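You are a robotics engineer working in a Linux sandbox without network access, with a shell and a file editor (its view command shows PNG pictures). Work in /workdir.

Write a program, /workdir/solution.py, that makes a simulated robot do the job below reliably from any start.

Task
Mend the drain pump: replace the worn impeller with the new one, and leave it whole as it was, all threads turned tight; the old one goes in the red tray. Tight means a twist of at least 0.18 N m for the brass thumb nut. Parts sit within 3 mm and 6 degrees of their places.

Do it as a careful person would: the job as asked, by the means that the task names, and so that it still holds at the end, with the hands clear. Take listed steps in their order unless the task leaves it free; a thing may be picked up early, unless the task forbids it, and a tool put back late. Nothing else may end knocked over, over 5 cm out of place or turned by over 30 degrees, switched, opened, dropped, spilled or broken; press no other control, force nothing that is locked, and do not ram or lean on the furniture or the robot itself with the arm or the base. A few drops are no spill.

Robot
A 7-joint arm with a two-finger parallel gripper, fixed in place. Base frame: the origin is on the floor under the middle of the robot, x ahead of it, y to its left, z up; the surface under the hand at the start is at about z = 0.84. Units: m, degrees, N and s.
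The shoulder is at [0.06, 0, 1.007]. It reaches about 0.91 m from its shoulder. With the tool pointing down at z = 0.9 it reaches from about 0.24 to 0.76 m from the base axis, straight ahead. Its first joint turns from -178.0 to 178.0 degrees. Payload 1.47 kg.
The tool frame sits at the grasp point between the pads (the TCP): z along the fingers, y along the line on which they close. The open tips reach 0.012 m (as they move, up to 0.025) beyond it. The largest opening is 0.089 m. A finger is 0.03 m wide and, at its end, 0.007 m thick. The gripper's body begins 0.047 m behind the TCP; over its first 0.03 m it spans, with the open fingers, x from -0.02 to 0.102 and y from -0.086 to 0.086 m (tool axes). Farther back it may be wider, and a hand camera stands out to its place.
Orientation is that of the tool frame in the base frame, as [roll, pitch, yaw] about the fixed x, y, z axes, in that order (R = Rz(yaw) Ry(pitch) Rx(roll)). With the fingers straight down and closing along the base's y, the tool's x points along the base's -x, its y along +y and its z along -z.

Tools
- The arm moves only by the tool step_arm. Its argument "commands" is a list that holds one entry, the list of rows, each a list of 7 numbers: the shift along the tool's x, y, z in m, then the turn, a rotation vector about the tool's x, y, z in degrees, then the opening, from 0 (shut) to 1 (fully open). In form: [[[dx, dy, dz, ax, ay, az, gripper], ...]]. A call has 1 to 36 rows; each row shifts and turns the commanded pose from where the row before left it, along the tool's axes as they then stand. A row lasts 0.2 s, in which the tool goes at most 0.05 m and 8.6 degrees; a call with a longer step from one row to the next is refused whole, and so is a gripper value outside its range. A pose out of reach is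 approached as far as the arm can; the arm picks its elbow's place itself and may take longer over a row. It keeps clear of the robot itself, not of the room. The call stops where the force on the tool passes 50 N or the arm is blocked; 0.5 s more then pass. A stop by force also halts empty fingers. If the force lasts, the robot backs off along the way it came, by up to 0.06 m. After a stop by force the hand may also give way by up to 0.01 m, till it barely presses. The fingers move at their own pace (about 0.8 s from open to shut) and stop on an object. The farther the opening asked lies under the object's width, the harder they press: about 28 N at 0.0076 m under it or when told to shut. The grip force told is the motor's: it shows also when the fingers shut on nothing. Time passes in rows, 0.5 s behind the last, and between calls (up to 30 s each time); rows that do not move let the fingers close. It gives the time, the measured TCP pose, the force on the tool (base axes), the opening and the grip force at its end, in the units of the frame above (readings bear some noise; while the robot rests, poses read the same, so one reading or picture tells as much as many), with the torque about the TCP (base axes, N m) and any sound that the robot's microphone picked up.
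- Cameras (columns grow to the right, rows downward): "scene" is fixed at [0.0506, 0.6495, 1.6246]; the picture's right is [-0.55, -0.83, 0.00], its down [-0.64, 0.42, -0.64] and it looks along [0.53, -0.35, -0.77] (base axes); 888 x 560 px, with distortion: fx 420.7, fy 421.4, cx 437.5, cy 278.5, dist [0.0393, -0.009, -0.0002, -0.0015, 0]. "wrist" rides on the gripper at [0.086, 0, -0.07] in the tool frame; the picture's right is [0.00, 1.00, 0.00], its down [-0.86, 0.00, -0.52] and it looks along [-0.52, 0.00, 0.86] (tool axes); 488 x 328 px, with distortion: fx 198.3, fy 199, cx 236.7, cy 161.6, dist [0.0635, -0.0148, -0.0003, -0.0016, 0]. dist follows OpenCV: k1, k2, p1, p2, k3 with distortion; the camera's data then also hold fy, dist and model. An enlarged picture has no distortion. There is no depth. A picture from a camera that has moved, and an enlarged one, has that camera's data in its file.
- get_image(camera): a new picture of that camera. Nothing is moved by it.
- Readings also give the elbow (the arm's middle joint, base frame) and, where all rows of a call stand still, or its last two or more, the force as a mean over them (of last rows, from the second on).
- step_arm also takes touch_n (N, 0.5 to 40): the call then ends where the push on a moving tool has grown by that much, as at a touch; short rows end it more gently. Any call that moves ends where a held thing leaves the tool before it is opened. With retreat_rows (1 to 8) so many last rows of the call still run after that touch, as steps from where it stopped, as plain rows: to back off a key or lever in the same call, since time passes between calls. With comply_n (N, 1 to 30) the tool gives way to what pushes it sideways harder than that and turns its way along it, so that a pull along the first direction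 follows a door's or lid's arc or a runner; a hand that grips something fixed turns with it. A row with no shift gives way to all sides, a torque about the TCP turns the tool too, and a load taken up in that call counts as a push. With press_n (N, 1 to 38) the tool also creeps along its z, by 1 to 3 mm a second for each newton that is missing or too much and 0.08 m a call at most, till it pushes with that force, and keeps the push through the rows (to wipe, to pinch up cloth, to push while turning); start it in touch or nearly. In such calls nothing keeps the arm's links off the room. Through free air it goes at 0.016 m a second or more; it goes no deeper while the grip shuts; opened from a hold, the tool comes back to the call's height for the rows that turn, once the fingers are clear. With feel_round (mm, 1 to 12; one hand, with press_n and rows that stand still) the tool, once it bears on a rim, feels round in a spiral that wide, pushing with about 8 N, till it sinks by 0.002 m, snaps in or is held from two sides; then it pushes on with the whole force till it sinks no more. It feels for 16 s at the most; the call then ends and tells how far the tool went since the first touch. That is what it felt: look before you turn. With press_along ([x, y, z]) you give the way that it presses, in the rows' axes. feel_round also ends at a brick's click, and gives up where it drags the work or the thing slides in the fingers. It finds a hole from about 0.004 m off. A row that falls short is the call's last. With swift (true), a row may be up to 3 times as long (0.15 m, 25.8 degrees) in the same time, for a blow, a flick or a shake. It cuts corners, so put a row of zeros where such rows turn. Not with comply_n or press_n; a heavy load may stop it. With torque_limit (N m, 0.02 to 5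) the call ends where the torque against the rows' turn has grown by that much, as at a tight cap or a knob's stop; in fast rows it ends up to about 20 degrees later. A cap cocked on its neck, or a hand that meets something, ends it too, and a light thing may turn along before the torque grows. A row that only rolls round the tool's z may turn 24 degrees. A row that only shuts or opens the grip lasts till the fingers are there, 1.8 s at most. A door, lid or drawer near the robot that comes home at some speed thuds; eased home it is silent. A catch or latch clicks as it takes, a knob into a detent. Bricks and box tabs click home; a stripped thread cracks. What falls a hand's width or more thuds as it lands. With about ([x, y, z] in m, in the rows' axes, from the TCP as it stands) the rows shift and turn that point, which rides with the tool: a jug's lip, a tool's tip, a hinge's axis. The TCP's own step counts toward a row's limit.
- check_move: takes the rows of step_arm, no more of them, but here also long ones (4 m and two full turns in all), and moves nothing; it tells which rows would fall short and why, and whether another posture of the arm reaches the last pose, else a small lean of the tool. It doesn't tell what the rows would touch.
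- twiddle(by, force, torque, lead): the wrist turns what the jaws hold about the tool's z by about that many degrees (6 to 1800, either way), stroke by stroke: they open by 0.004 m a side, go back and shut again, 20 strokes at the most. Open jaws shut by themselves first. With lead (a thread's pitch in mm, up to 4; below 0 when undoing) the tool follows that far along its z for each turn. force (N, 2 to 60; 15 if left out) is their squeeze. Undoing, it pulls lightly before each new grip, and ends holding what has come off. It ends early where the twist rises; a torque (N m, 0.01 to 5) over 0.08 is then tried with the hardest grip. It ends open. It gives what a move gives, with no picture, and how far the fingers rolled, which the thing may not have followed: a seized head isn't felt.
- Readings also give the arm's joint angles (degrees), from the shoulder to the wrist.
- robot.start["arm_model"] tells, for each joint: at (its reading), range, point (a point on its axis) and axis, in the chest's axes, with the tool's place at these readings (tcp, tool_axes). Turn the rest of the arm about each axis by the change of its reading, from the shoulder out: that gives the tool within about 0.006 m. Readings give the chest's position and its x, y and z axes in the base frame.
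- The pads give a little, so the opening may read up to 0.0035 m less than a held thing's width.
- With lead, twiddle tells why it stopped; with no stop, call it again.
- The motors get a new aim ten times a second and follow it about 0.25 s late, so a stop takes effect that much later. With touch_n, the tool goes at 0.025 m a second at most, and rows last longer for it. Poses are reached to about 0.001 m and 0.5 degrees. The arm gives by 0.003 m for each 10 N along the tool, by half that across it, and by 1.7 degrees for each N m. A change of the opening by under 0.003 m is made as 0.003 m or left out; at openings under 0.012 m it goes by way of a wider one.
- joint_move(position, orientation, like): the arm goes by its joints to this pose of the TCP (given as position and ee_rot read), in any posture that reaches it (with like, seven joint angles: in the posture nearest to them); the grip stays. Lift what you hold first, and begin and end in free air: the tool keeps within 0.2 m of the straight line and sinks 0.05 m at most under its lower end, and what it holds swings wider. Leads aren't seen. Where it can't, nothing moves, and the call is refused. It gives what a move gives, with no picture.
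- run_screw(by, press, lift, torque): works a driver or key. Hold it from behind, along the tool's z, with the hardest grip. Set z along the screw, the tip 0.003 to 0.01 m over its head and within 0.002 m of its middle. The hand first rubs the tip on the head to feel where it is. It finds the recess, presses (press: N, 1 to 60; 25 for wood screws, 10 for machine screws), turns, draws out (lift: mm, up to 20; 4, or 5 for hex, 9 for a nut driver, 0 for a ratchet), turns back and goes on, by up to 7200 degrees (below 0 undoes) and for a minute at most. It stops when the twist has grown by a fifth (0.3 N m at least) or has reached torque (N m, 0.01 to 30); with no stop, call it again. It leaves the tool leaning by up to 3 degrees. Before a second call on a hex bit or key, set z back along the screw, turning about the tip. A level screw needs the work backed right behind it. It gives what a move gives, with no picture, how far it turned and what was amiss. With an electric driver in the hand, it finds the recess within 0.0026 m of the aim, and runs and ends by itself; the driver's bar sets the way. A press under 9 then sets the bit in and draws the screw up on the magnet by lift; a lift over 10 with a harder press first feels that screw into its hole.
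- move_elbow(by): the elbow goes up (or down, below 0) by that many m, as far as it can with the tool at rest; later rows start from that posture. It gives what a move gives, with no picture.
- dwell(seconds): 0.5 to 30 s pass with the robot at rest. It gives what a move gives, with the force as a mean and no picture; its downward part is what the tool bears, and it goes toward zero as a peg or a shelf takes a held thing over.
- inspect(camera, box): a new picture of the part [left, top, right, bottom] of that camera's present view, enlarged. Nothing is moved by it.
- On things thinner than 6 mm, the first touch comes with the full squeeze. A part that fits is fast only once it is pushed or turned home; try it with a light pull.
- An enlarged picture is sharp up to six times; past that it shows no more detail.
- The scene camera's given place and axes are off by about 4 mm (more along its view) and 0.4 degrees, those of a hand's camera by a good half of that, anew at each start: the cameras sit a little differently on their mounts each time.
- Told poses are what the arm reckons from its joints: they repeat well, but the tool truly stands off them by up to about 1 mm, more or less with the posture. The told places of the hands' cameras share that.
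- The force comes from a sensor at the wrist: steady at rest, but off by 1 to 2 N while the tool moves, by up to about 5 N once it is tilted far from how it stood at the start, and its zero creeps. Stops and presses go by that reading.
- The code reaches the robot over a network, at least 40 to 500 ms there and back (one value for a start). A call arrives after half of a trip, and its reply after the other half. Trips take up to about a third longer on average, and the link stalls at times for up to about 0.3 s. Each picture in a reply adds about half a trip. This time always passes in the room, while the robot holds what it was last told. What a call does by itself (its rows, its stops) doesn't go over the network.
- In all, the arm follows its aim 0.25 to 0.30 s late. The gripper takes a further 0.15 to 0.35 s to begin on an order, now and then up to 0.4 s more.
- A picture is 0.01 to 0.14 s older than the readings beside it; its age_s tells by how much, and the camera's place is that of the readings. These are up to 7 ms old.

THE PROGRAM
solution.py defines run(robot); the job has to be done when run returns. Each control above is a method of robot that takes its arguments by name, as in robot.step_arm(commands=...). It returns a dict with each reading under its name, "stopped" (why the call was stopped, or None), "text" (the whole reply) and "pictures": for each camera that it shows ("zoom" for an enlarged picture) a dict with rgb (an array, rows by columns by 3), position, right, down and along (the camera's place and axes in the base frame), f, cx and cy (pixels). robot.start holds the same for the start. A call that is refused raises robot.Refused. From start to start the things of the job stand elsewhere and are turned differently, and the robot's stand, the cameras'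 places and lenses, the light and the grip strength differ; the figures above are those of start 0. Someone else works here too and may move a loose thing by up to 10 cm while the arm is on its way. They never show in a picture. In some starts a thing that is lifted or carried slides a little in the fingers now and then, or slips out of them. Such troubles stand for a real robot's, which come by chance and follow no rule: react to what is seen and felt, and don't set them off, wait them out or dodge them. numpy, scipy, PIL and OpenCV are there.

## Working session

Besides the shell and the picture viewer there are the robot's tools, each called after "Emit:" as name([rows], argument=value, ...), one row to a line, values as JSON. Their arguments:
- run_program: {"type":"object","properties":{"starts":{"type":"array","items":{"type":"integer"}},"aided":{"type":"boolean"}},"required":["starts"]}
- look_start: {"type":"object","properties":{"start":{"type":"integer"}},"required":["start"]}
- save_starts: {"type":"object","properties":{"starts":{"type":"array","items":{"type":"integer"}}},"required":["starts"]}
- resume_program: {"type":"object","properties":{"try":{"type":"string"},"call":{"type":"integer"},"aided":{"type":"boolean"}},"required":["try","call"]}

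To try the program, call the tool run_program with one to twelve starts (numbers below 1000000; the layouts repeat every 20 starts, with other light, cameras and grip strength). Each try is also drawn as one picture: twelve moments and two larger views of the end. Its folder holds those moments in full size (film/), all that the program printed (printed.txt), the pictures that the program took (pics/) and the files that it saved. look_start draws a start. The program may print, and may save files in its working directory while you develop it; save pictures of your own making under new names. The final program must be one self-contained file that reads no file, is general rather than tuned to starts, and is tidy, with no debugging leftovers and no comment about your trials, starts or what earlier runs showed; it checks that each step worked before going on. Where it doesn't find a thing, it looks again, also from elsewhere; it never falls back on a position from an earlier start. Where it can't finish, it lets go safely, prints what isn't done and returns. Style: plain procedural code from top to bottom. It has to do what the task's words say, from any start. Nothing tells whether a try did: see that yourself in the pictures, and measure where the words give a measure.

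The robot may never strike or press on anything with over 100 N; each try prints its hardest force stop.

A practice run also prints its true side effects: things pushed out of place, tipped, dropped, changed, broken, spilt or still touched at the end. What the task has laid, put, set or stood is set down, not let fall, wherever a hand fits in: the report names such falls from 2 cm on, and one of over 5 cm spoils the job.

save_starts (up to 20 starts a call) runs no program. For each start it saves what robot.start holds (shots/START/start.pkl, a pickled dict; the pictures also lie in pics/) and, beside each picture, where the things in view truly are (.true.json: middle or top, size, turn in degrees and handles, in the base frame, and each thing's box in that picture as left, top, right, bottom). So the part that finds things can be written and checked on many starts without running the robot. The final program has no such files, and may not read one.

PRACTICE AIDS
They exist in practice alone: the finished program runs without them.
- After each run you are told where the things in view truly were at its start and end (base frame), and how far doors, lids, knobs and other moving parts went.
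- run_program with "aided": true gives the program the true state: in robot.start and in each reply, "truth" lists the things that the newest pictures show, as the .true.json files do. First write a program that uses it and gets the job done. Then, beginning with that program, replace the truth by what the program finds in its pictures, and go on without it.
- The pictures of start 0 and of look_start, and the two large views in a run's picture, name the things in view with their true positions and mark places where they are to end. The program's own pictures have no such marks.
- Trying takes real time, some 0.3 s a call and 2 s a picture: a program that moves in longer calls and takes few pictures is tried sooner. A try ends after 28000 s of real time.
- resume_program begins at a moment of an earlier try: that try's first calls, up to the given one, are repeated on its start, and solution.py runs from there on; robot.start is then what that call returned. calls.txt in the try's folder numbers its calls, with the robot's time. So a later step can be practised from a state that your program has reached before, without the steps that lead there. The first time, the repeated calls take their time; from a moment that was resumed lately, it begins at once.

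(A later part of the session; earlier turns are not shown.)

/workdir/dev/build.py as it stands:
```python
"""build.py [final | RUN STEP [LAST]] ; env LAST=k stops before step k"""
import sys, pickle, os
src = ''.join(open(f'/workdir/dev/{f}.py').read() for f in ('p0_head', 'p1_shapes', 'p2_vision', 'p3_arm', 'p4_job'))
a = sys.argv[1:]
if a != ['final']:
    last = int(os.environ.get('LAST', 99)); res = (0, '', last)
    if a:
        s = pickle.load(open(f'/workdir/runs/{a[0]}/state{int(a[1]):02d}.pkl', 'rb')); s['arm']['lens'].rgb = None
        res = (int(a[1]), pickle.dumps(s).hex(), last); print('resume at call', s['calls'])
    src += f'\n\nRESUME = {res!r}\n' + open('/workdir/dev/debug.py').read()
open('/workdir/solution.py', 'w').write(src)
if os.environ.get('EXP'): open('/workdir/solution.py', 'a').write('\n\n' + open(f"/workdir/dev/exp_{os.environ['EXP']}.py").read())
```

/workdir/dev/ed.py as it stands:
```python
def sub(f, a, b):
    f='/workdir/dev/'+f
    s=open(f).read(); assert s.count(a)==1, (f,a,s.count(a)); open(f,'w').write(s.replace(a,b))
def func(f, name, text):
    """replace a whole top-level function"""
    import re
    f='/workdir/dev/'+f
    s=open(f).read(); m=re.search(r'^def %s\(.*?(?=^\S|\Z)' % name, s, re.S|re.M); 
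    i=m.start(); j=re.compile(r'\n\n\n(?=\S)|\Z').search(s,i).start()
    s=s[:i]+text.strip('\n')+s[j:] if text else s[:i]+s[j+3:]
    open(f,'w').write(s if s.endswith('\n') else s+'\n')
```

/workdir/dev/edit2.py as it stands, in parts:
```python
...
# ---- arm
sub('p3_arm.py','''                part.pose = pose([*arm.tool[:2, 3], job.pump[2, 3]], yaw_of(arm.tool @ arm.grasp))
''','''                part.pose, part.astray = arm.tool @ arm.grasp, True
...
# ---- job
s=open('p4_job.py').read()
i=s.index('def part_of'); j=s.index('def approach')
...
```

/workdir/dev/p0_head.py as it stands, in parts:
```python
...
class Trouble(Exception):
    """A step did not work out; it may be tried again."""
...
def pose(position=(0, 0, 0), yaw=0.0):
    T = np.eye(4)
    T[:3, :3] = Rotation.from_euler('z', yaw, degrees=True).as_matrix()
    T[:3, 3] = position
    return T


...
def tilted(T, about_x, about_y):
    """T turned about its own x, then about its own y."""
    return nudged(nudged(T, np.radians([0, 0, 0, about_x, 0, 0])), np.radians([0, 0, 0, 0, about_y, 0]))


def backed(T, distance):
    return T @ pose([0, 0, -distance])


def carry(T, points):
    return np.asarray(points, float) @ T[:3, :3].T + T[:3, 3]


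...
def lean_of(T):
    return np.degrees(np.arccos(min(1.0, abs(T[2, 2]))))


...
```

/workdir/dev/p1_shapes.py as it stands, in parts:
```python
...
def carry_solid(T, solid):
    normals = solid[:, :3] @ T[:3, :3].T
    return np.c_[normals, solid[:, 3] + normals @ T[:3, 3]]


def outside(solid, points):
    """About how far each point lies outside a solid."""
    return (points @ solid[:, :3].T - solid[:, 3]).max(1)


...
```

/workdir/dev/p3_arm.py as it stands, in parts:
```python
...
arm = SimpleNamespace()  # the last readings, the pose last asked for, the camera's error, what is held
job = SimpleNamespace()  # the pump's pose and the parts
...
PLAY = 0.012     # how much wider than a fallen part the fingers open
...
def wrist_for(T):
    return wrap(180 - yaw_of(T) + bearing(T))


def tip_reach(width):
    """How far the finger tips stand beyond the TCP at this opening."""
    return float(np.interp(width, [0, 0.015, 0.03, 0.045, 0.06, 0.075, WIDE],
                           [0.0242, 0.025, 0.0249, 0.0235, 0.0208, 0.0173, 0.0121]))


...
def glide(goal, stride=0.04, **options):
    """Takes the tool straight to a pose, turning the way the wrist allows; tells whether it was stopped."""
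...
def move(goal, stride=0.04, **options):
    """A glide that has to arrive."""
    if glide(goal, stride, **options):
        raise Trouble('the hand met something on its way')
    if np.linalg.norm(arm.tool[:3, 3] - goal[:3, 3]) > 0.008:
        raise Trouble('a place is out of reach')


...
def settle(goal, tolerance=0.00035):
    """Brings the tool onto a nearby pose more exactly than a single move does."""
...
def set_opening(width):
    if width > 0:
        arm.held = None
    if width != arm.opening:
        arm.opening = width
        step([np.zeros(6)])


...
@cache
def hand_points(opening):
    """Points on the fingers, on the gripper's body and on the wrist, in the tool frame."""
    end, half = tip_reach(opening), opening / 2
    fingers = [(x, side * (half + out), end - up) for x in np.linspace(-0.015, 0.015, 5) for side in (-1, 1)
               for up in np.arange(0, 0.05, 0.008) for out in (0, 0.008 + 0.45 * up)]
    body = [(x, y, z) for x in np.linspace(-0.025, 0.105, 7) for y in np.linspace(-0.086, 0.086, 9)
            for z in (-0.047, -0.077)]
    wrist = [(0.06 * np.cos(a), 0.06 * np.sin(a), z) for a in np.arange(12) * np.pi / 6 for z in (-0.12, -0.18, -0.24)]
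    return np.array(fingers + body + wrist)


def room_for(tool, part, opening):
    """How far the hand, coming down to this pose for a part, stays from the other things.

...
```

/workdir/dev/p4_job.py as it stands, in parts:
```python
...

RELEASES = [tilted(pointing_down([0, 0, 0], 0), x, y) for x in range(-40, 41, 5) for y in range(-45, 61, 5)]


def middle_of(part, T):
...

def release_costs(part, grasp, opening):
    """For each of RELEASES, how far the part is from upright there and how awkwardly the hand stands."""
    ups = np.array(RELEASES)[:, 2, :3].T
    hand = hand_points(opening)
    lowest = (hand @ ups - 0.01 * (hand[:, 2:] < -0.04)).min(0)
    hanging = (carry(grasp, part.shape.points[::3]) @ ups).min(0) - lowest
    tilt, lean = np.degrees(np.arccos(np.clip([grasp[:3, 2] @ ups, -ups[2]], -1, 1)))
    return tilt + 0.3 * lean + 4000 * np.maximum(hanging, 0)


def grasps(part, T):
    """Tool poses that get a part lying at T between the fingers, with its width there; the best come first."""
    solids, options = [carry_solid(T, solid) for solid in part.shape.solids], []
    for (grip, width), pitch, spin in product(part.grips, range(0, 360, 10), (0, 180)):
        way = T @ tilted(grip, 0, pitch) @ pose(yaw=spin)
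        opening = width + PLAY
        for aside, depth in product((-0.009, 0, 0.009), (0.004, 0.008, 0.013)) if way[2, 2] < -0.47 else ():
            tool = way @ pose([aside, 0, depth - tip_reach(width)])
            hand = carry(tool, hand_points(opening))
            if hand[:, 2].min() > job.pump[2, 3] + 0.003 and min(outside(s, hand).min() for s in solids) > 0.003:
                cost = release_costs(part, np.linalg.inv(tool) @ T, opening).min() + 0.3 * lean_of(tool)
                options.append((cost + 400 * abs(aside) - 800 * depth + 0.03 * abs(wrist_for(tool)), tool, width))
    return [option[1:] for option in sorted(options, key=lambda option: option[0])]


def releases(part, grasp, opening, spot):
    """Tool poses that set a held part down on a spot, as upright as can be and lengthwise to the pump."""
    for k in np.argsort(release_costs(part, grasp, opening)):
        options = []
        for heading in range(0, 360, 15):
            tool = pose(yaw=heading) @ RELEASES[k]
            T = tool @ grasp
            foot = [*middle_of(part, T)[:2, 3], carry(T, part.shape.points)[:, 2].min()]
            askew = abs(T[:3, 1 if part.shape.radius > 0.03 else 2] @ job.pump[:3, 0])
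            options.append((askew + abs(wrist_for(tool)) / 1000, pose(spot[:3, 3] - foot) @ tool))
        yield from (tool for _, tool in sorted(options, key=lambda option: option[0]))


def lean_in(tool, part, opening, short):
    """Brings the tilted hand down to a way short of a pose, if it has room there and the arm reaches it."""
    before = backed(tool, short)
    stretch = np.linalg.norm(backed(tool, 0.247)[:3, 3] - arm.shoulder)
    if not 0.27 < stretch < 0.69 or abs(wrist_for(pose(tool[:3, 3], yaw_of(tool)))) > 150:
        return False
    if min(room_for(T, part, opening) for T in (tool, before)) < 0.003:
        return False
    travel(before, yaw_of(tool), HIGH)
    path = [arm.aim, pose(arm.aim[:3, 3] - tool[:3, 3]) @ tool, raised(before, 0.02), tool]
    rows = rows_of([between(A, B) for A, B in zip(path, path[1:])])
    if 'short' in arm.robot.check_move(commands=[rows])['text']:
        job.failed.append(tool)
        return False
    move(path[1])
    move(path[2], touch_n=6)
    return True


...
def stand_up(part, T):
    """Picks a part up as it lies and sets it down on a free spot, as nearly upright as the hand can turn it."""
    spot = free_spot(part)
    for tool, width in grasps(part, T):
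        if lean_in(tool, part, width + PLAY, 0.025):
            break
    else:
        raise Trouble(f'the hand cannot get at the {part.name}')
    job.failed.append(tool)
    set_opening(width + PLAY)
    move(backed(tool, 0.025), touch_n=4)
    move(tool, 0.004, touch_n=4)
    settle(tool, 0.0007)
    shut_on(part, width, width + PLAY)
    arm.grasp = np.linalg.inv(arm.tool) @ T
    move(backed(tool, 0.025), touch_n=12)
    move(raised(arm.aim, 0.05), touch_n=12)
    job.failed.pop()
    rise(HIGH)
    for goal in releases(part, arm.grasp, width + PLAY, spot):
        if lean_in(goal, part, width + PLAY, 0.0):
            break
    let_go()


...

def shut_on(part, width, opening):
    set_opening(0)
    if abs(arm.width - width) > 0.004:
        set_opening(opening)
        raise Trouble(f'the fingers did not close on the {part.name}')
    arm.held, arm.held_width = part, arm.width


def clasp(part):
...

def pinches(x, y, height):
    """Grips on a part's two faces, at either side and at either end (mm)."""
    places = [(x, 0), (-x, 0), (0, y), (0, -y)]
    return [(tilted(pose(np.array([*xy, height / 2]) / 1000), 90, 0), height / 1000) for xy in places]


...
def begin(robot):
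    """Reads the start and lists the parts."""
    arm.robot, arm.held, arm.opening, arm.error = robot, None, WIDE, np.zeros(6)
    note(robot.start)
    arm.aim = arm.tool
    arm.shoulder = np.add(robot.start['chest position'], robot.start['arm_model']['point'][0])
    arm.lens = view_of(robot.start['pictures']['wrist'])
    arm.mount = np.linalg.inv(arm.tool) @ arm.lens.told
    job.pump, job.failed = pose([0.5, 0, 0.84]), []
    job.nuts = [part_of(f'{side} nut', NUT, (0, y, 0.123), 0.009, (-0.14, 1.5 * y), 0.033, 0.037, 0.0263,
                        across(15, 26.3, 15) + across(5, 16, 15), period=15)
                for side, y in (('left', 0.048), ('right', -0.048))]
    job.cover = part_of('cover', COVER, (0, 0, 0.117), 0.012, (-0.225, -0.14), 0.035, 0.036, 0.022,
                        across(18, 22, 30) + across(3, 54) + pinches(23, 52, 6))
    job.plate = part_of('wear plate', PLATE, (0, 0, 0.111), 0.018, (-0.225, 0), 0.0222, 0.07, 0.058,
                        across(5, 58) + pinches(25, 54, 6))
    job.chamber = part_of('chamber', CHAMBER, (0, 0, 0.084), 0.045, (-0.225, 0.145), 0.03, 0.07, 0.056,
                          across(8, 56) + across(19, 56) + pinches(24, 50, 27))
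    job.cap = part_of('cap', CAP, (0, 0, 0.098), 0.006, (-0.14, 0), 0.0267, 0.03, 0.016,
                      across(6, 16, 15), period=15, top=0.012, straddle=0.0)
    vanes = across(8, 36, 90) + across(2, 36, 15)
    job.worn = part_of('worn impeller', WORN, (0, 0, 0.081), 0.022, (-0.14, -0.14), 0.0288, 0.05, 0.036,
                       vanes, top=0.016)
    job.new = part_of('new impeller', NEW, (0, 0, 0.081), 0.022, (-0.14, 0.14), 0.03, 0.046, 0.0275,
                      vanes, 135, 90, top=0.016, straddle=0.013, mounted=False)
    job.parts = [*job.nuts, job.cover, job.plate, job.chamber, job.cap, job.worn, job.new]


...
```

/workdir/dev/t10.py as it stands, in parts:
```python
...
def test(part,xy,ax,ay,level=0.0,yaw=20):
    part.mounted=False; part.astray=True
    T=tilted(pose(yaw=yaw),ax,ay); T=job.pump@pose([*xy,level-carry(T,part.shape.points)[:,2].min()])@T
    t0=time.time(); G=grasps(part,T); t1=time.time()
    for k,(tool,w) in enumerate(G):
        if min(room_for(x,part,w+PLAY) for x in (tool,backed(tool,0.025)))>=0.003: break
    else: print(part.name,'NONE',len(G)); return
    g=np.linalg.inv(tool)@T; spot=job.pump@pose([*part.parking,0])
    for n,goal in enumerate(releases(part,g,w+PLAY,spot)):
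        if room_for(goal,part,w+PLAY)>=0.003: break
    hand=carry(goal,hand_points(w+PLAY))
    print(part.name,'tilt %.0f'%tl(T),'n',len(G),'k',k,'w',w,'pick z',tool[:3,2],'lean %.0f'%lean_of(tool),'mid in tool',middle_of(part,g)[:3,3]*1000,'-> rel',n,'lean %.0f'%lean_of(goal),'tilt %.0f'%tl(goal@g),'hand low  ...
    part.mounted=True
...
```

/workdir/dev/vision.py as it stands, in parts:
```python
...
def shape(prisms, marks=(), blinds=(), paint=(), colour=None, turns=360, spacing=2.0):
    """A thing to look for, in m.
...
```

```bash
cd /workdir/dev && python - <<'EOF'
from ed import *
func('p4_job.py','release_costs','''
def release_costs(part, grasp, opening, shifts=np.zeros((1, 3))):
    """For each of RELEASES, how far the part is from upright, how the hand leans and how far it hangs below the part.

    There is one row for each shift of the part in the fingers."""
    hand = hand_points(opening)
    lowest = (hand @ UPS - 0.01 * (hand[:, 2:] < -0.04)).min(0)
    hanging = (carry(grasp, part.shape.points[::3]) @ UPS).min(0) + shifts @ UPS - lowest
    tilt, lean = np.degrees(np.arccos(np.clip([grasp[:3, 2] @ UPS, -UPS[2]], -1, 1)))
    return tilt + 0.3 * lean + 3000 * np.maximum(hanging, 0)
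''')
func('p4_job.py','grasps','''
def grasps(part, T):
    """Tool poses that get a part lying at T between the fingers, with its width there; the best come first."""
    if part.shape.period == 0:
        T = T @ pose(yaw=np.degrees(np.arctan2(-T[2, 0], T[2, 1])))
    spots = np.array([(x, 0, depth) for x in np.arange(-4, 5) * 0.003 for depth in (0.003, 0.006, 0.01)])
    options = []
    for (grip, width), pitch, spin, skew in product(part.grips, range(0, 360, 10), (0, 180), (0, -15, 15)):
        way = tilted(T @ tilted(grip, 0, pitch) @ pose(yaw=spin), skew, 0)
        if way[2, 2] > -0.47:
            continue
        way = backed(way, tip_reach(width) - width / 2 * abs(np.sin(np.radians(skew))))
        lowest = carry(way, hand_points(width + PLAY))[:, 2].min() + spots @ way[2, :3]
        costs = release_costs(part, np.linalg.inv(way) @ T, width + PLAY, -spots).min(1)
        costs += 0.3 * lean_of(way) + abs(skew) + 0.03 * abs(wrist_for(way)) + 200 * np.linalg.norm(grip[:2, 3])
        costs += 400 * abs(spots[:, 0]) - 1000 * spots[:, 2]
        options += [(costs[k], way @ pose(spots[k]), width) for k in np.flatnonzero(lowest > job.pump[2, 3] + 0.0018)]
    solids = [carry_solid(T, solid) for solid in part.shape.solids]
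    for _, tool, width in sorted(options, key=lambda option: option[0]):
        if min(outside(solid, carry(tool, hand_points(width + PLAY))).min() for solid in solids) > 0.002:
            yield tool, width
''')
sub('p4_job.py','''range(-45, 61, 5)]
''','''range(-45, 61, 5)]
UPS = np.array(RELEASES)[:, 2, :3].T
''')
sub('p4_job.py',"np.argsort(release_costs(part, grasp, opening))","np.argsort(release_costs(part, grasp, opening)[0])")
sub('p4_job.py',"for T in (tool, before)) < 0.003","for T in (tool, before)) < 0.0018")
sub('p4_job.py','''    move(tool, 0.004, touch_n=4)
    settle(tool, 0.0007)
''','''    glide(tool, 0.002, touch_n=3)
    if np.linalg.norm(arm.tool[:3, 3] - tool[:3, 3]) > 0.003:
        raise Trouble(f'the fingers do not get round the {part.name}')
''')
func('p4_job.py','across','''
def across(heights, width, every=180):
    """Grips through a part's axis at some heights (mm), one for each so many degrees round it."""
    return [(pose([0, 0, z / 1000], yaw + 90), width / 1000) for z in heights for yaw in range(0, 180, every)]
''')
sub('p4_job.py',"across(15, 26.3, 15) + across(5, 16, 15)","across((12.5, 17.5), 26.3, 30) + across((3, 7), 16, 30)")
sub('p4_job.py',"across(18, 22, 30) + across(3, 54)","across((15, 21), 22, 30) + across((1, 5), 54)")
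sub('p4_job.py',"across(5, 58)","across((5,), 58)")
sub('p4_job.py',"across(8, 56) + across(19, 56)","across((6, 13, 21), 56)")
sub('p4_job.py',"across(6, 16, 15)","across((3, 6, 9), 16, 30)")
sub('p4_job.py',"across(8, 36, 90) + across(2, 36, 15)","across((6, 12), 36, 90) + across((1.5,), 36, 15)")
s=open('t10.py').read().replace("G=grasps(part,T); t1=time.time()","G=grasps(part,T); G=__import__('itertools').chain([next(G)],G); t1=time.time()").replace("len(G)","0").replace(">=0.003",">=0.0018")
open('t10.py','w').write(s)
EOF
python build.py final; python t10.py
```

```text
left nut tilt 180 n 0 k 3 w 0.016 pick z [-0.09 -0.49 -0.87] lean 30 mid in tool [ 0.5  -0.   28.06] -> rel 0 lean 60 tilt 90 hand low 1.4 t 1.1 0.0
left nut tilt 90 n 0 k 183 w 0.0263 pick z [-0.32 -0.12 -0.94] lean 20 mid in tool [ 7.05  0.   21.49] -> rel 1 lean 35 tilt 35 hand low 6.0 t 0.8 0.6
left nut tilt 62 n 0 k 128 w 0.0263 pick z [-0.35 -0.13 -0.93] lean 22 mid in tool [ 4.82 -0.   24.67] -> rel 0 lean 35 tilt 5 hand low 5.3 t 0.8 0.4
left nut tilt 0 n 0 k 309 w 0.0263 pick z [-0.  0. -1.] lean 0 mid in tool [-12.     0.    17.42] -> rel 0 lean 0 tilt 0 hand low 3.3 t 1.3 1.1
left nut tilt 52 n 0 k 4 w 0.0263 pick z [ 0.13 -0.35 -0.93] lean 22 mid in tool [-3.75  0.   21.42] -> rel 0 lean 30 tilt 0 hand low 2.0 t 1.1 0.0
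left nut tilt 180 n 0 k 35 w 0.016 pick z [-0.22  0.6  -0.77] lean 40 mid in tool [ 1.5   0.   27.36] -> rel 0 lean 60 tilt 80 hand low -0.0 t 1.3 0.1
cover tilt 126 n 0 k 11 w 0.006 pick z [-0.4  -0.51 -0.76] lean 41 mid in tool [ 7.87 10.   40.13] -> rel 0 lean 40 tilt 50 hand low 23.3 t 0.7 0.1
cover tilt 26 n 0 k 27 w 0.022 pick z [-0.15  0.41 -0.9 ] lean 26 mid in tool [ 0.    0.   22.95] -> rel 0 lean 0 tilt 0 hand low 11.4 t 1.0 0.1
cover tilt 126 n 0 k 13 w 0.006 pick z [-0.1  -0.58 -0.81] lean 36 mid in tool [ 52.   -10.    14.52] -> rel 0 lean 40 tilt 50 hand low 3.7 t 0.7 0.1
wear plate NONE 0
wear plate tilt 0 n 0 k 0 w 0.058 pick z [-0.  0. -1.] lean 0 mid in tool [-0.    0.   20.16] -> rel 0 lean 0 tilt 0 hand low 4.7 t 0.1 0.0
chamber tilt 180 n 0 k 0 w 0.056 pick z [-0.3   0.81 -0.5 ] lean 60 mid in tool [-6.5   0.   15.27] -> rel 0 lean 45 tilt 75 hand low 22.7 t 0.2 0.0
chamber tilt 90 n 0 k 0 w 0.027 pick z [ 0. -0. -1.] lean 0 mid in tool [ 0.   -0.   38.92] -> rel 0 lean 40 tilt 50 hand low 23.8 t 0.3 0.0
chamber tilt 20 n 0 k 1207 w 0.056 pick z [ 0.12 -0.32 -0.94] lean 20 mid in tool [-13.82  -0.     9.77] -> rel 0 lean 30 tilt 10 hand low 0.7 t 0.3 3.8
cap tilt 180 n 0 k 0 w 0.016 pick z [ 0.81  0.3  -0.5 ] lean 60 mid in tool [-14.08  -0.    23.19] -> rel 0 lean 15 tilt 105 hand low -0.2 t 0.7 0.0
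cap tilt 90 n 0 k 44 w 0.016 pick z [ 0.16  0.06 -0.98] lean 10 mid in tool [-6.55  0.   21.37] -> rel 0 lean 60 tilt 40 hand low -0.2 t 0.6 0.2
cap NONE 0
new impeller tilt 180 n 0 k 0 w 0.036 pick z [ 0.81  0.3  -0.5 ] lean 60 mid in tool [-11.63   0.    17.59] -> rel 0 lean 30 tilt 90 hand low 0.0 t 0.8 0.0
new impeller tilt 100 n 0 k 315 w 0.036 pick z [-0.47 -0.17 -0.87] lean 30 mid in tool [-1.88 -0.   13.66] -> rel 0 lean 30 tilt 40 hand low 1.2 t 0.6 1.1
worn impeller tilt 0 n 0 k 0 w 0.036 pick z [-0. -0. -1.] lean 0 mid in tool [ 0.   -0.   18.34] -> rel 0 lean 0 tilt 0 hand low 3.4 t 0.7 0.0
```

```bash
cd /workdir/runs/018_start0 && ls pics film | head -40 && python - <<'EOF'
import cv2, glob, numpy as np
fs=sorted(glob.glob('pics/*scene.png'))[-4:]
ims=[cv2.resize(cv2.imread(f)[100:460,230:730],None,fx=1.8,fy=1.8,interpolation=cv2.INTER_CUBIC) for f in fs]
cv2.imwrite('/workdir/pics/hand.png',np.vstack([np.hstack(ims[:2]),np.hstack(ims[2:])]))
EOF
```

```text
film:
00_0s.png
01_10s.png
02_15s.png
03_25s.png
04_32s.png
05_46s.png
06_52s.png
07_63s.png
08_69s.png
09_78s.png
10_84s.png
11_89s.png

pics:
000_scene.json
000_scene.png
000_wrist.json
000_wrist.png
157_scene.json
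157_scene.png
168_scene.json
168_scene.png
179_scene.json
179_scene.png
190_scene.json
190_scene.png
```

View /workdir/pics/hand.png

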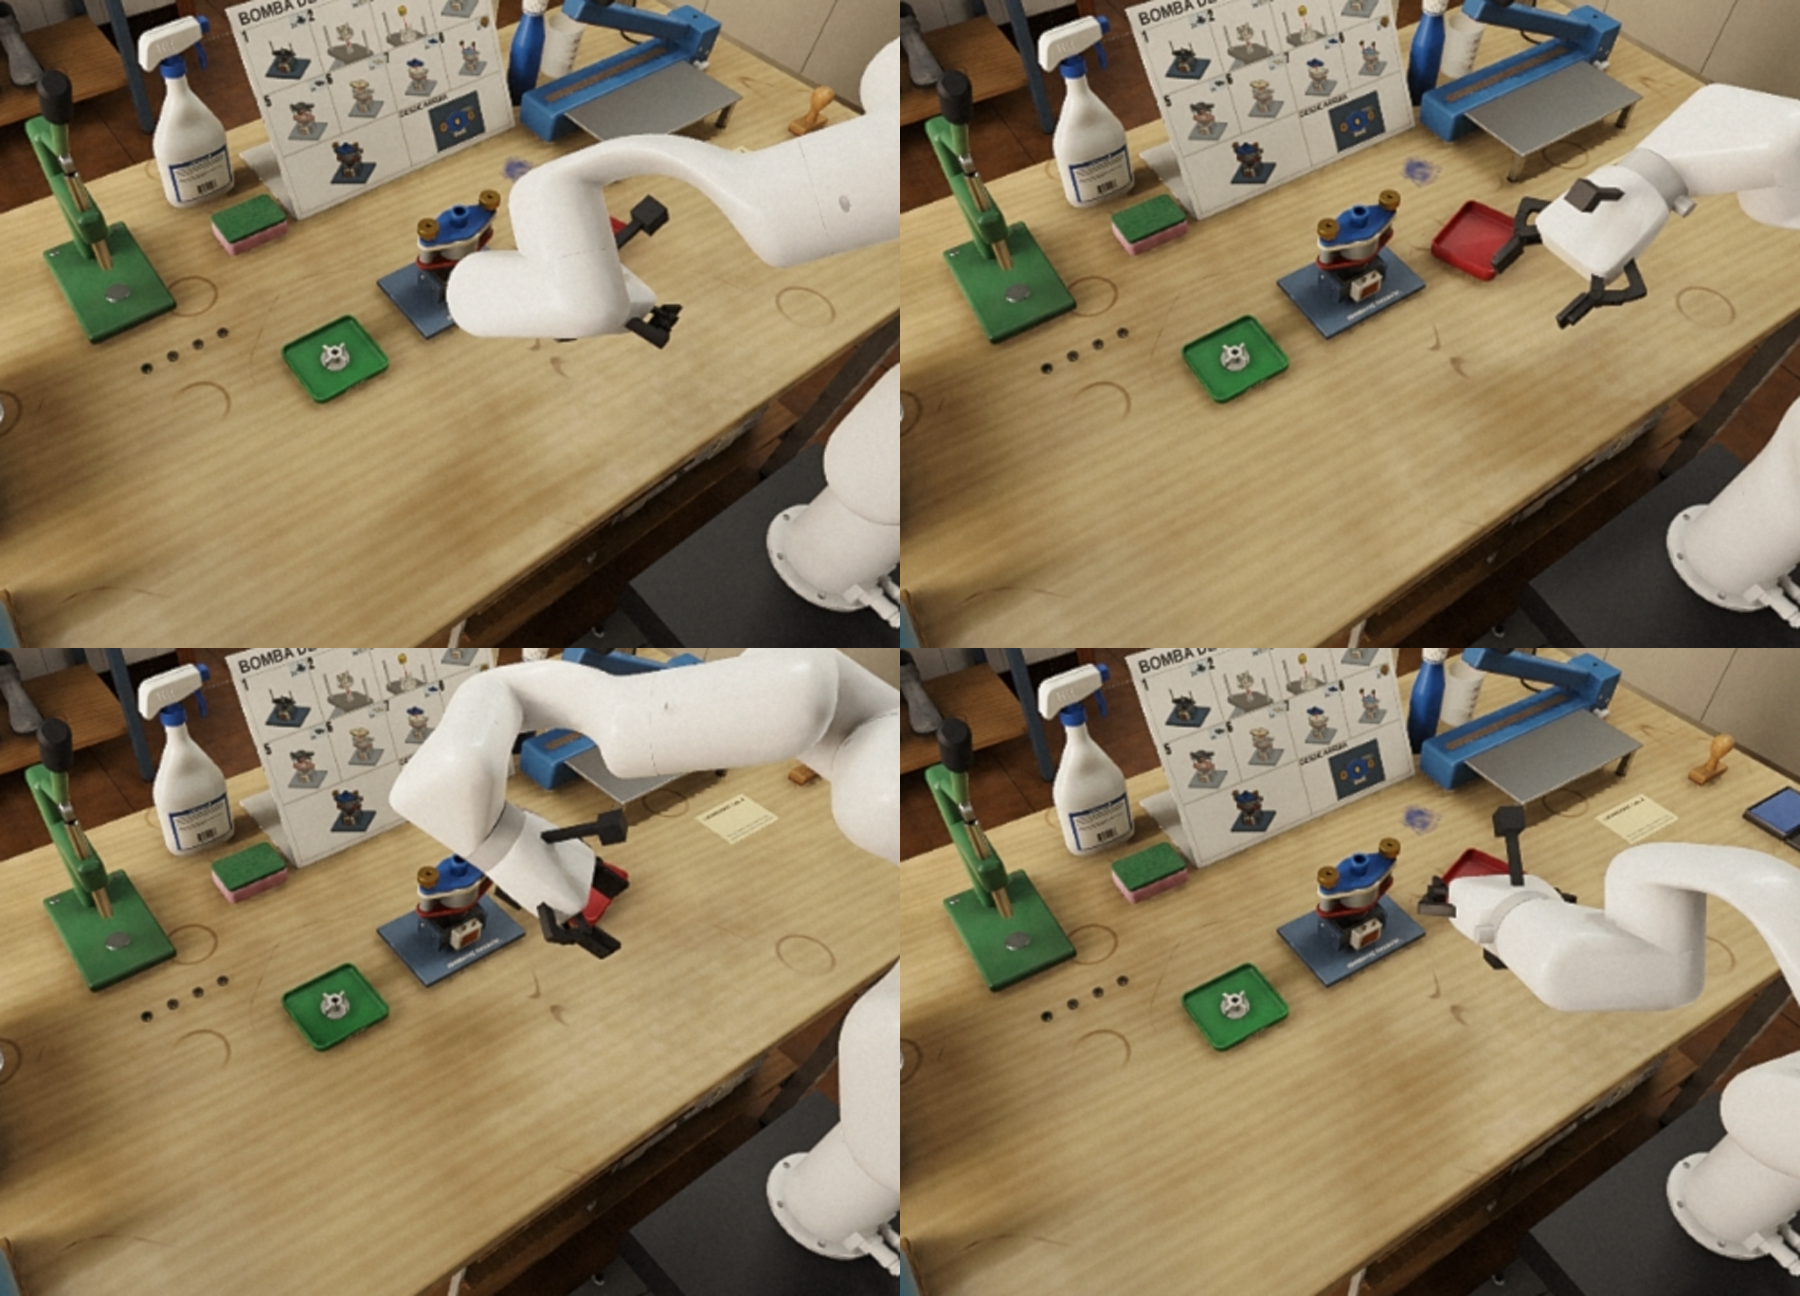

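```bash
cd /workdir/dev && python - <<'EOF'
from ed import *
func('p3_arm.py','hand_points','''
def hand_points(opening):
    """Points on the hand and the wrist, in the tool frame."""
    end, half = tip_reach(opening), opening / 2
    fingers = [(x, side * (half + out), end - up) for x in np.linspace(-0.015, 0.015, 5) for side in (-1, 1)
               for up in np.arange(0, 0.05, 0.008) for out in (0, 0.008 + 0.45 * up)]
    knuckles = product((-0.015, 0, 0.015), (-half - 0.043, half + 0.043), (-0.041, -0.06))
    body = [(side * (0.022 + 0.3 * up), y, -0.047 - up) for up in (0, 0.02, 0.05) for side in (-1, 0, 1)
            for y in np.linspace(-0.056, 0.056, 9)]
    camera = product((0.05, 0.07, 0.088, 0.106), (-0.02, 0, 0.02), (-0.058, -0.09))
    wrist = [(0.055 * np.cos(a), 0.055 * np.sin(a), z) for a in np.arange(12) * np.pi / 6 for z in (-0.13, -0.18, -0.24)]
    return np.array([*fingers, *knuckles, *body, *camera, *wrist])
''')
sub('p4_job.py','''def pinches(''','''def ends(z, y, width):
    """Grips across a part's two ends (mm)."""
    return [(pose(np.array([0, side * y, z]) / 1000, 90), width / 1000) for side in (-1, 1)]


def pinches(''')
sub('p4_job.py',"across((1, 5), 54) +","across((1, 5), 54) + ends(5, 47, 24) +")
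sub('p4_job.py',"across((5,), 58) +","across((5,), 58) + ends(5, 47, 27) +")
sub('p4_job.py',"across((6, 13, 21), 56) +","across((6, 13, 21), 56) + ends(13, 48, 16) +")
func('p4_job.py','shut_on','''
def shut_on(part, width, opening):
    set_opening(0)
    if not width - 0.004 < arm.width < opening - 0.003:
        set_opening(opening)
        raise Trouble(f'the fingers did not close on the {part.name}')
    arm.held, arm.held_width = part, arm.width
''')
EOF
python build.py final; python t10.py
```

```text
left nut tilt 180 n 0 k 1 w 0.016 pick z [-0.41 -0.49 -0.77] lean 40 mid in tool [ 1.5  -0.   27.36] -> rel 0 lean 60 tilt 80 hand low -0.0 t 1.2 0.0
left nut tilt 90 n 0 k 70 w 0.0263 pick z [ 0. -0. -1.] lean 0 mid in tool [-7.5  -0.   14.92] -> rel 0 lean 60 tilt 30 hand low 1.6 t 0.8 0.2
left nut tilt 62 n 0 k 1 w 0.0263 pick z [-0.03 -0.01 -1.  ] lean 2 mid in tool [-6.5  -0.   18.67] -> rel 3 lean 60 tilt 0 hand low -0.1 t 0.8 0.0
left nut tilt 0 n 0 k 934 w 0.0263 pick z [ 0.13 -0.11 -0.98] lean 10 mid in tool [-7.7   0.   22.31] -> rel 0 lean 10 tilt 0 hand low 4.3 t 1.4 3.2
left nut tilt 52 n 0 k 8 w 0.0263 pick z [ 0.13 -0.35 -0.93] lean 22 mid in tool [-3.75  0.   21.42] -> rel 0 lean 30 tilt 0 hand low 2.0 t 1.2 0.0
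left nut tilt 180 n 0 k 119 w 0.016 pick z [-0.22  0.6  -0.77] lean 40 mid in tool [ 1.5   0.   27.36] -> rel 0 lean 60 tilt 80 hand low -0.0 t 1.5 0.4
cover tilt 126 n 0 k 11 w 0.006 pick z [-0.4  -0.51 -0.76] lean 41 mid in tool [ 7.87 10.   40.13] -> rel 0 lean 40 tilt 50 hand low 23.3 t 0.8 0.1
cover tilt 26 n 0 k 1 w 0.022 pick z [-0.15  0.41 -0.9 ] lean 26 mid in tool [-0.    0.   22.95] -> rel 0 lean 0 tilt 0 hand low 11.4 t 1.1 0.0
cover tilt 126 n 0 k 13 w 0.006 pick z [-0.1  -0.58 -0.81] lean 36 mid in tool [ 52.   -10.    14.52] -> rel 0 lean 40 tilt 50 hand low 3.7 t 0.8 0.1
wear plate tilt 14 n 0 k 0 w 0.027 pick z [-0.23 -0.08 -0.97] lean 14 mid in tool [-53.     0.    23.92] -> rel 0 lean 0 tilt 0 hand low 2.9 t 0.2 0.0
wear plate tilt 0 n 0 k 0 w 0.058 pick z [-0.  0. -1.] lean 0 mid in tool [-0.    0.   20.16] -> rel 0 lean 0 tilt 0 hand low 4.7 t 0.2 0.0
chamber tilt 180 n 0 k 0 w 0.056 pick z [-0.3   0.81 -0.5 ] lean 60 mid in tool [-6.5   0.   15.27] -> rel 0 lean 45 tilt 75 hand low 29.8 t 0.3 0.0
chamber tilt 90 n 0 k 0 w 0.027 pick z [ 0. -0. -1.] lean 0 mid in tool [ 0.   -0.   38.92] -> rel 0 lean 40 tilt 50 hand low 23.8 t 0.3 0.0
chamber tilt 20 n 0 k 413 w 0.016 pick z [-0.06  0.16 -0.98] lean 10 mid in tool [-47.36  -0.    22.84] -> rel 0 lean 10 tilt 0 hand low 0.6 t 0.4 1.3
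cap tilt 180 n 0 k 0 w 0.016 pick z [ 0.81  0.3  -0.5 ] lean 60 mid in tool [-14.08  -0.    23.19] -> rel 0 lean 15 tilt 105 hand low -0.2 t 0.7 0.0
cap tilt 90 n 0 k 1 w 0.016 pick z [ 0. -0. -1.] lean 0 mid in tool [-9.6  -0.   18.99] -> rel 0 lean 60 tilt 30 hand low 0.6 t 0.8 0.0
cap NONE 0
new impeller tilt 180 n 0 k 5 w 0.036 pick z [-0.27 -0.58 -0.77] lean 40 mid in tool [ 7.18  0.   23.32] -> rel 0 lean 60 tilt 80 hand low 0.1 t 0.7 0.0
new impeller tilt 100 n 0 k 192 w 0.036 pick z [-0.23 -0.35 -0.91] lean 25 mid in tool [ 0.4   0.   20.21] -> rel 0 lean 60 tilt 20 hand low -1.0 t 0.6 0.6
worn impeller tilt 0 n 0 k 0 w 0.036 pick z [-0. -0. -1.] lean 0 mid in tool [ 0.   -0.   18.34] -> rel 0 lean 0 tilt 0 hand low 3.4 t 0.8 0.0
```

```bash
cd /workdir/dev && wc -l p0_head.py p1_shapes.py p2_vision.py p3_arm.py p4_job.py debug.py build.py && cat p0_head.py p1_shapes.py
```

```text
   73 p0_head.py
  162 p1_shapes.py
  185 p2_vision.py
  318 p3_arm.py
  660 p4_job.py
   90 debug.py
   12 build.py
 1500 total
"""Mends the drain pump: takes it apart, swaps the impeller, puts it together and tightens both nuts.

Lengths are in m and angles in degrees, except in the shapes' drawings, which are in mm.
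Poses are 4 x 4 matrices. A part's own frame stands at the middle of its foot, with y along the studs.
"""
from functools import cache
from itertools import product
from types import SimpleNamespace

import cv2
import numpy as np
from scipy.spatial.transform import Rotation


class Trouble(Exception):
    """A step did not work out; it may be tried again."""


# ---------------------------------------------------------------- poses

def pose(position=(0, 0, 0), yaw=0.0):
    T = np.eye(4)
    T[:3, :3] = Rotation.from_euler('z', yaw, degrees=True).as_matrix()
    T[:3, 3] = position
    return T


def nudged(T, by):
    """T shifted (m) and turned (rad) along its own axes."""
    D = pose(by[:3])
    D[:3, :3] = Rotation.from_rotvec(by[3:]).as_matrix()
    return T @ D


def between(A, B):
    """The shift (m) and turn (rad) along A's axes that lead to B."""
    D = np.linalg.inv(A) @ B
    return np.r_[D[:3, 3], Rotation.from_matrix(D[:3, :3]).as_rotvec()]


def raised(T, height):
    return pose([0, 0, height]) @ T


def tilted(T, about_x, about_y):
    """T turned about its own x, then about its own y."""
    return nudged(nudged(T, np.radians([0, 0, 0, about_x, 0, 0])), np.radians([0, 0, 0, 0, about_y, 0]))


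def backed(T, distance):
    return T @ pose([0, 0, -distance])


def carry(T, points):
    return np.asarray(points, float) @ T[:3, :3].T + T[:3, 3]


def yaw_of(T):
    return np.degrees(np.arctan2(-T[0, 1], T[1, 1]))


def lean_of(T):
    return np.degrees(np.arccos(min(1.0, abs(T[2, 2]))))


def apart(A, B):
    return np.linalg.norm(A[:2, 3] - B[:2, 3])


def wrap(angle, period=360.0):
    return (angle + period / 2) % period - period / 2


# ---------------------------------------------------------------- shapes

def disc(r, x=0.0, y=0.0):
    return [(x, y, r)]


def slab(dx, dy, r=0.05, x=0.0, y=0.0):
    return [(x + i * (dx / 2 - r), y + j * (dy / 2 - r), r) for i in (-1, 1) for j in (-1, 1)]


def flange(r_middle, r_end):
    return disc(r_middle) + disc(r_end, 0, -48) + disc(r_end, 0, 48)


def hull(discs):
    """The corners of the convex hull of some discs, the first one repeated at the end."""
    angles = np.arange(180) * np.pi / 90
    cloud = np.vstack([np.c_[x + r * np.cos(angles), y + r * np.sin(angles)] for x, y, r in discs])
    ring = cloud[cv2.convexHull(cloud.astype(np.float32), returnPoints=False)[:, 0]]
    return np.vstack([ring, ring[:1]])


def outline(discs, z, spacing):
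    """Evenly spaced points round a hull (m), with their tangents."""
    ring = hull(discs)
    run = np.r_[0, np.cumsum(np.linalg.norm(np.diff(ring, axis=0), axis=1))]
    n = 4 * max(5, int(run[-1] / spacing / 4))
    at = (np.arange(n) + 0.5) * run[-1] / n
    ahead, behind = [np.c_[np.interp((at + d) % run[-1], run, ring[:, 0]),
                           np.interp((at + d) % run[-1], run, ring[:, 1]), np.full(n, z)] for d in (0.2, -0.2)]
    way = ahead - behind
    return (ahead + behind) / 2000, way / np.linalg.norm(way, axis=1)[:, None]


def solid_of(discs, low, high):
    """A prism as half-spaces, rows of an outward normal and its distance (m); the foot comes last."""
    ring = cv2.approxPolyDP(hull(discs)[:-1].astype(np.float32), 0.06, True)[:, 0].astype(float)
    normals = (np.roll(ring, -1, 0) - ring)[:, ::-1] * [1, -1]
    normals /= np.linalg.norm(normals, axis=1)[:, None]
    sides = np.c_[normals, np.zeros(len(ring)), (normals * ring).sum(1) / 1000]
    return np.vstack([sides, [0, 0, 1, high / 1000], [0, 0, -1, -low / 1000]])


def carry_solid(T, solid):
    normals = solid[:, :3] @ T[:3, :3].T
    return np.c_[normals, solid[:, 3] + normals @ T[:3, 3]]


def outside(solid, points):
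    """About how far each point lies outside a solid."""
    return (points @ solid[:, :3].T - solid[:, 3]).max(1)


def hides(solid, points, eye):
    """Whether a solid stands between each point and the eye."""
    room = solid[:, 3] - 0.0001 - points @ solid[:, :3].T
    rate = (eye - points) @ solid[:, :3].T + 1e-12
    share = room / rate
    return np.where(rate < 0, share, 0).max(1) < np.where(rate > 0, share, 1).min(1)


def shape_of(points, ways, solids, skin, colour, period, posts, masks):
    """posts are the solids that are cylinders, masks those that hide the skin under another colour."""
    return SimpleNamespace(points=points, ways=ways, solids=solids, skin=skin, colour=colour, period=period,
                           posts=posts, masks=masks,
                           radius=np.linalg.norm(np.vstack([points, skin])[:, :2], axis=1).max())


def drawing(prisms=(), marks=(), blinds=(), paint=(), colour=None, period=360, spacing=2.0):
    """A thing to look for; it looks the same after a turn by period (0: after any turn).

    prisms (discs, foot, top) give edges and hide what is behind them; marks (discs, z) only give
    edges; blinds only hide; paint (discs, z) are loops that lie on the thing's colour."""
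    solids = [solid_of(*prism) for prism in [*prisms, *blinds]]
    edges = [np.hstack(outline(discs, z, spacing)) for discs, z in marks]
    for discs, low, high in prisms:
        for z, inward in ((high, -0.0005), (low, 0.0005)):
            loop = np.hstack(outline(discs, z, spacing))
            edges.append(loop[np.all([outside(s, loop[:, :3] + [0, 0, inward]) > -0.0002 for s in solids], 0)])
    edges = np.vstack(edges)
    skin = np.vstack([outline(discs, z, 4 * spacing)[0] for discs, z in paint])
    posts = [np.array([*discs[0], low, high]) / 1000 for discs, low, high in [*prisms, *blinds] if len(discs) == 1]
    return shape_of(edges[:, :3], edges[:, 3:], solids, skin, colour, period, posts, [])


def assembly(pieces):
    """Shapes at their poses as one shape, with the first one's colour and period."""
    first = pieces[0][0]
    solids = [carry_solid(T, solid) for shape, T in pieces for solid in shape.solids]
    return shape_of(np.vstack([carry(T, shape.points) for shape, T in pieces]),
                    np.vstack([shape.ways @ T[:3, :3].T for shape, T in pieces]),
                    solids, first.skin, first.colour, first.period, [], solids)


def unhidden(solids, points, eye):
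    seen = np.ones(len(points), bool)
    for solid in solids:
        seen[seen] = ~hides(solid, points[seen], eye)
    return seen


def contour(shape, T, eye):
    """Points and tangents, in the shape's frame, of the edges and flanks that it shows to an eye."""
    eye = carry(np.linalg.inv(T), eye)
    points, ways = [shape.points], [shape.ways]
    for x, y, r, low, high in shape.posts:
        across = np.array([y - eye[1], eye[0] - x])
        if np.linalg.norm(across) > 1.2 * abs(eye[2]):
            flanks = [[*([x, y] + side * across / np.linalg.norm(across)), z]
                      for side in (-r, r) for z in np.arange(low + 0.001, high, r / 12)]
            points.append(flanks)
            ways.append([[0, 0, 1]] * len(flanks))
    points, ways = np.vstack(points), np.vstack(ways)
    seen = unhidden(shape.solids, points, eye)
    return points[seen], ways[seen]


def lies(shape):
    """The ways in which a shape may lie, as poses that put its lowest point at height 0."""
    for roll in range(0, 360 if shape.period == 360 else 181, 18):
        for pitch in (0, -18, 18) if shape.period else (0,):
            T = tilted(pose(), pitch, roll)
            yield raised(T, -carry(T, shape.points)[:, 2].min())


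# Colours are ranges of log(red / green) and of log(blue / green).
BLUE, SLATE = (-1.3, -0.1, 0.12, 1.0), (-0.45, -0.02, 0.0, 0.4)
CREAM, GREY = (-0.03, 0.14, -0.26, 0.02), (-0.08, 0.12, -0.2, 0.08)
BRASS, YELLOW = (0.0, 0.7, -2.5, -0.2), (0.0, 0.35, -2.5, -0.55)
RED, BROWN = (0.6, 2.5, -0.7, 0.4), (0.25, 0.75, -0.8, -0.2)

STUD_HOLES = [disc(3.6, 0, -48), disc(3.6, 0, 48)]
NUT = drawing([(disc(13.25), 10, 20)], [(disc(3.5), 20), (disc(3.5), 0), (disc(8), 0)], [(disc(8), 0, 10)],
              [(disc(7), 15), (disc(11), 15)], BRASS, 0, 1.2)
COVER = drawing([(flange(27, 10.5), 0, 6)],
                [(hole, z) for hole in STUD_HOLES for z in (0, 6)] + [(disc(8), 0), (disc(8), 26)],
                [(disc(11.3), 6, 25.5)], [(flange(23, 7.5), 3)], BLUE, 180)
PLATE = drawing([(flange(29, 12), 0, 6)], [(hole, z) for hole in STUD_HOLES + [disc(9.3)] for z in (0, 6)], [],
                [(flange(25, 8), 3), (disc(14), 3)], CREAM, 180)
CHAMBER = drawing([(disc(28), 0, 27), (disc(8, 0, -48), 0, 27), (disc(8, 0, 48), 0, 27)],
                  [(hole, z) for hole in STUD_HOLES + [disc(21)] for z in (0, 27)],
                  [(slab(6, 84), 0, 27), (slab(15, 50, 1, 20, -36), 6, 20)],
                  [(disc(24.5), 13), (slab(2, 30, 1, 20, -44), 13), (slab(8, 30, 1, 20, -44), 13)], GREY, 360)
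CAP = drawing([(disc(7.9), 0.4, 10.8)], [(disc(2.8), 0.4)], [], [(disc(3), 6), (disc(6), 6)], YELLOW, 0, 1.0)
NEW, WORN = [drawing([(disc(18), 0, 3), (disc(9), 3, 16), (slab(36, 3), 3, 15), (slab(3, 36), 3, vane)],
                     [(slab(8.5, 8.5), 0), (slab(8.5, 8.5), 16)], [], [(disc(7.3), 12), (disc(14), 2)], colour, period, 1.0)
             for vane, colour, period in ((15, GREY, 90), (8, BROWN, 180))]
TRAY = drawing([], [(slab(100, 120, 13), 25), (slab(95, 115, 10.5), 25)],
               [(slab(3, 108, x=x), 0, 24) for x in (-48, 48)] + [(slab(88, 3, y=y), 0, 24) for y in (-58, 58)],
               [(slab(70, 90, 5), 4), (slab(45, 60, 5), 4)], RED, 180, 4.0)
MOTOR = drawing([(slab(120, 170, 3), 0, 10), (flange(29, 12), 78, 84)], [(disc(21), 84)],
                [(slab(56, 84), 10, 50), (slab(30, 44, 2, -30, 0), 15, 48), (disc(24), 50, 78),
                 (disc(3, 0, -48), 84, 129), (disc(3, 0, 48), 84, 129)],
                [(slab(108, 158, 3), 10)], SLATE, 180, 2.5)

# How far a pose may be off its guess, in shift (m) and turn (rad).
LEVEL = [0.004, 0.004, 0.0002, 0.002, 0.002, 0.08]
UPRIGHT = [0.004, 0.004, 0.004, 0.002, 0.002, 0.08]
FREE = [0.004, 0.004, 0.004, 0.05, 0.05, 0.08]
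LOOSE = [0.01, 0.01, 0.01, 0.2, 0.2, 0.2]
```

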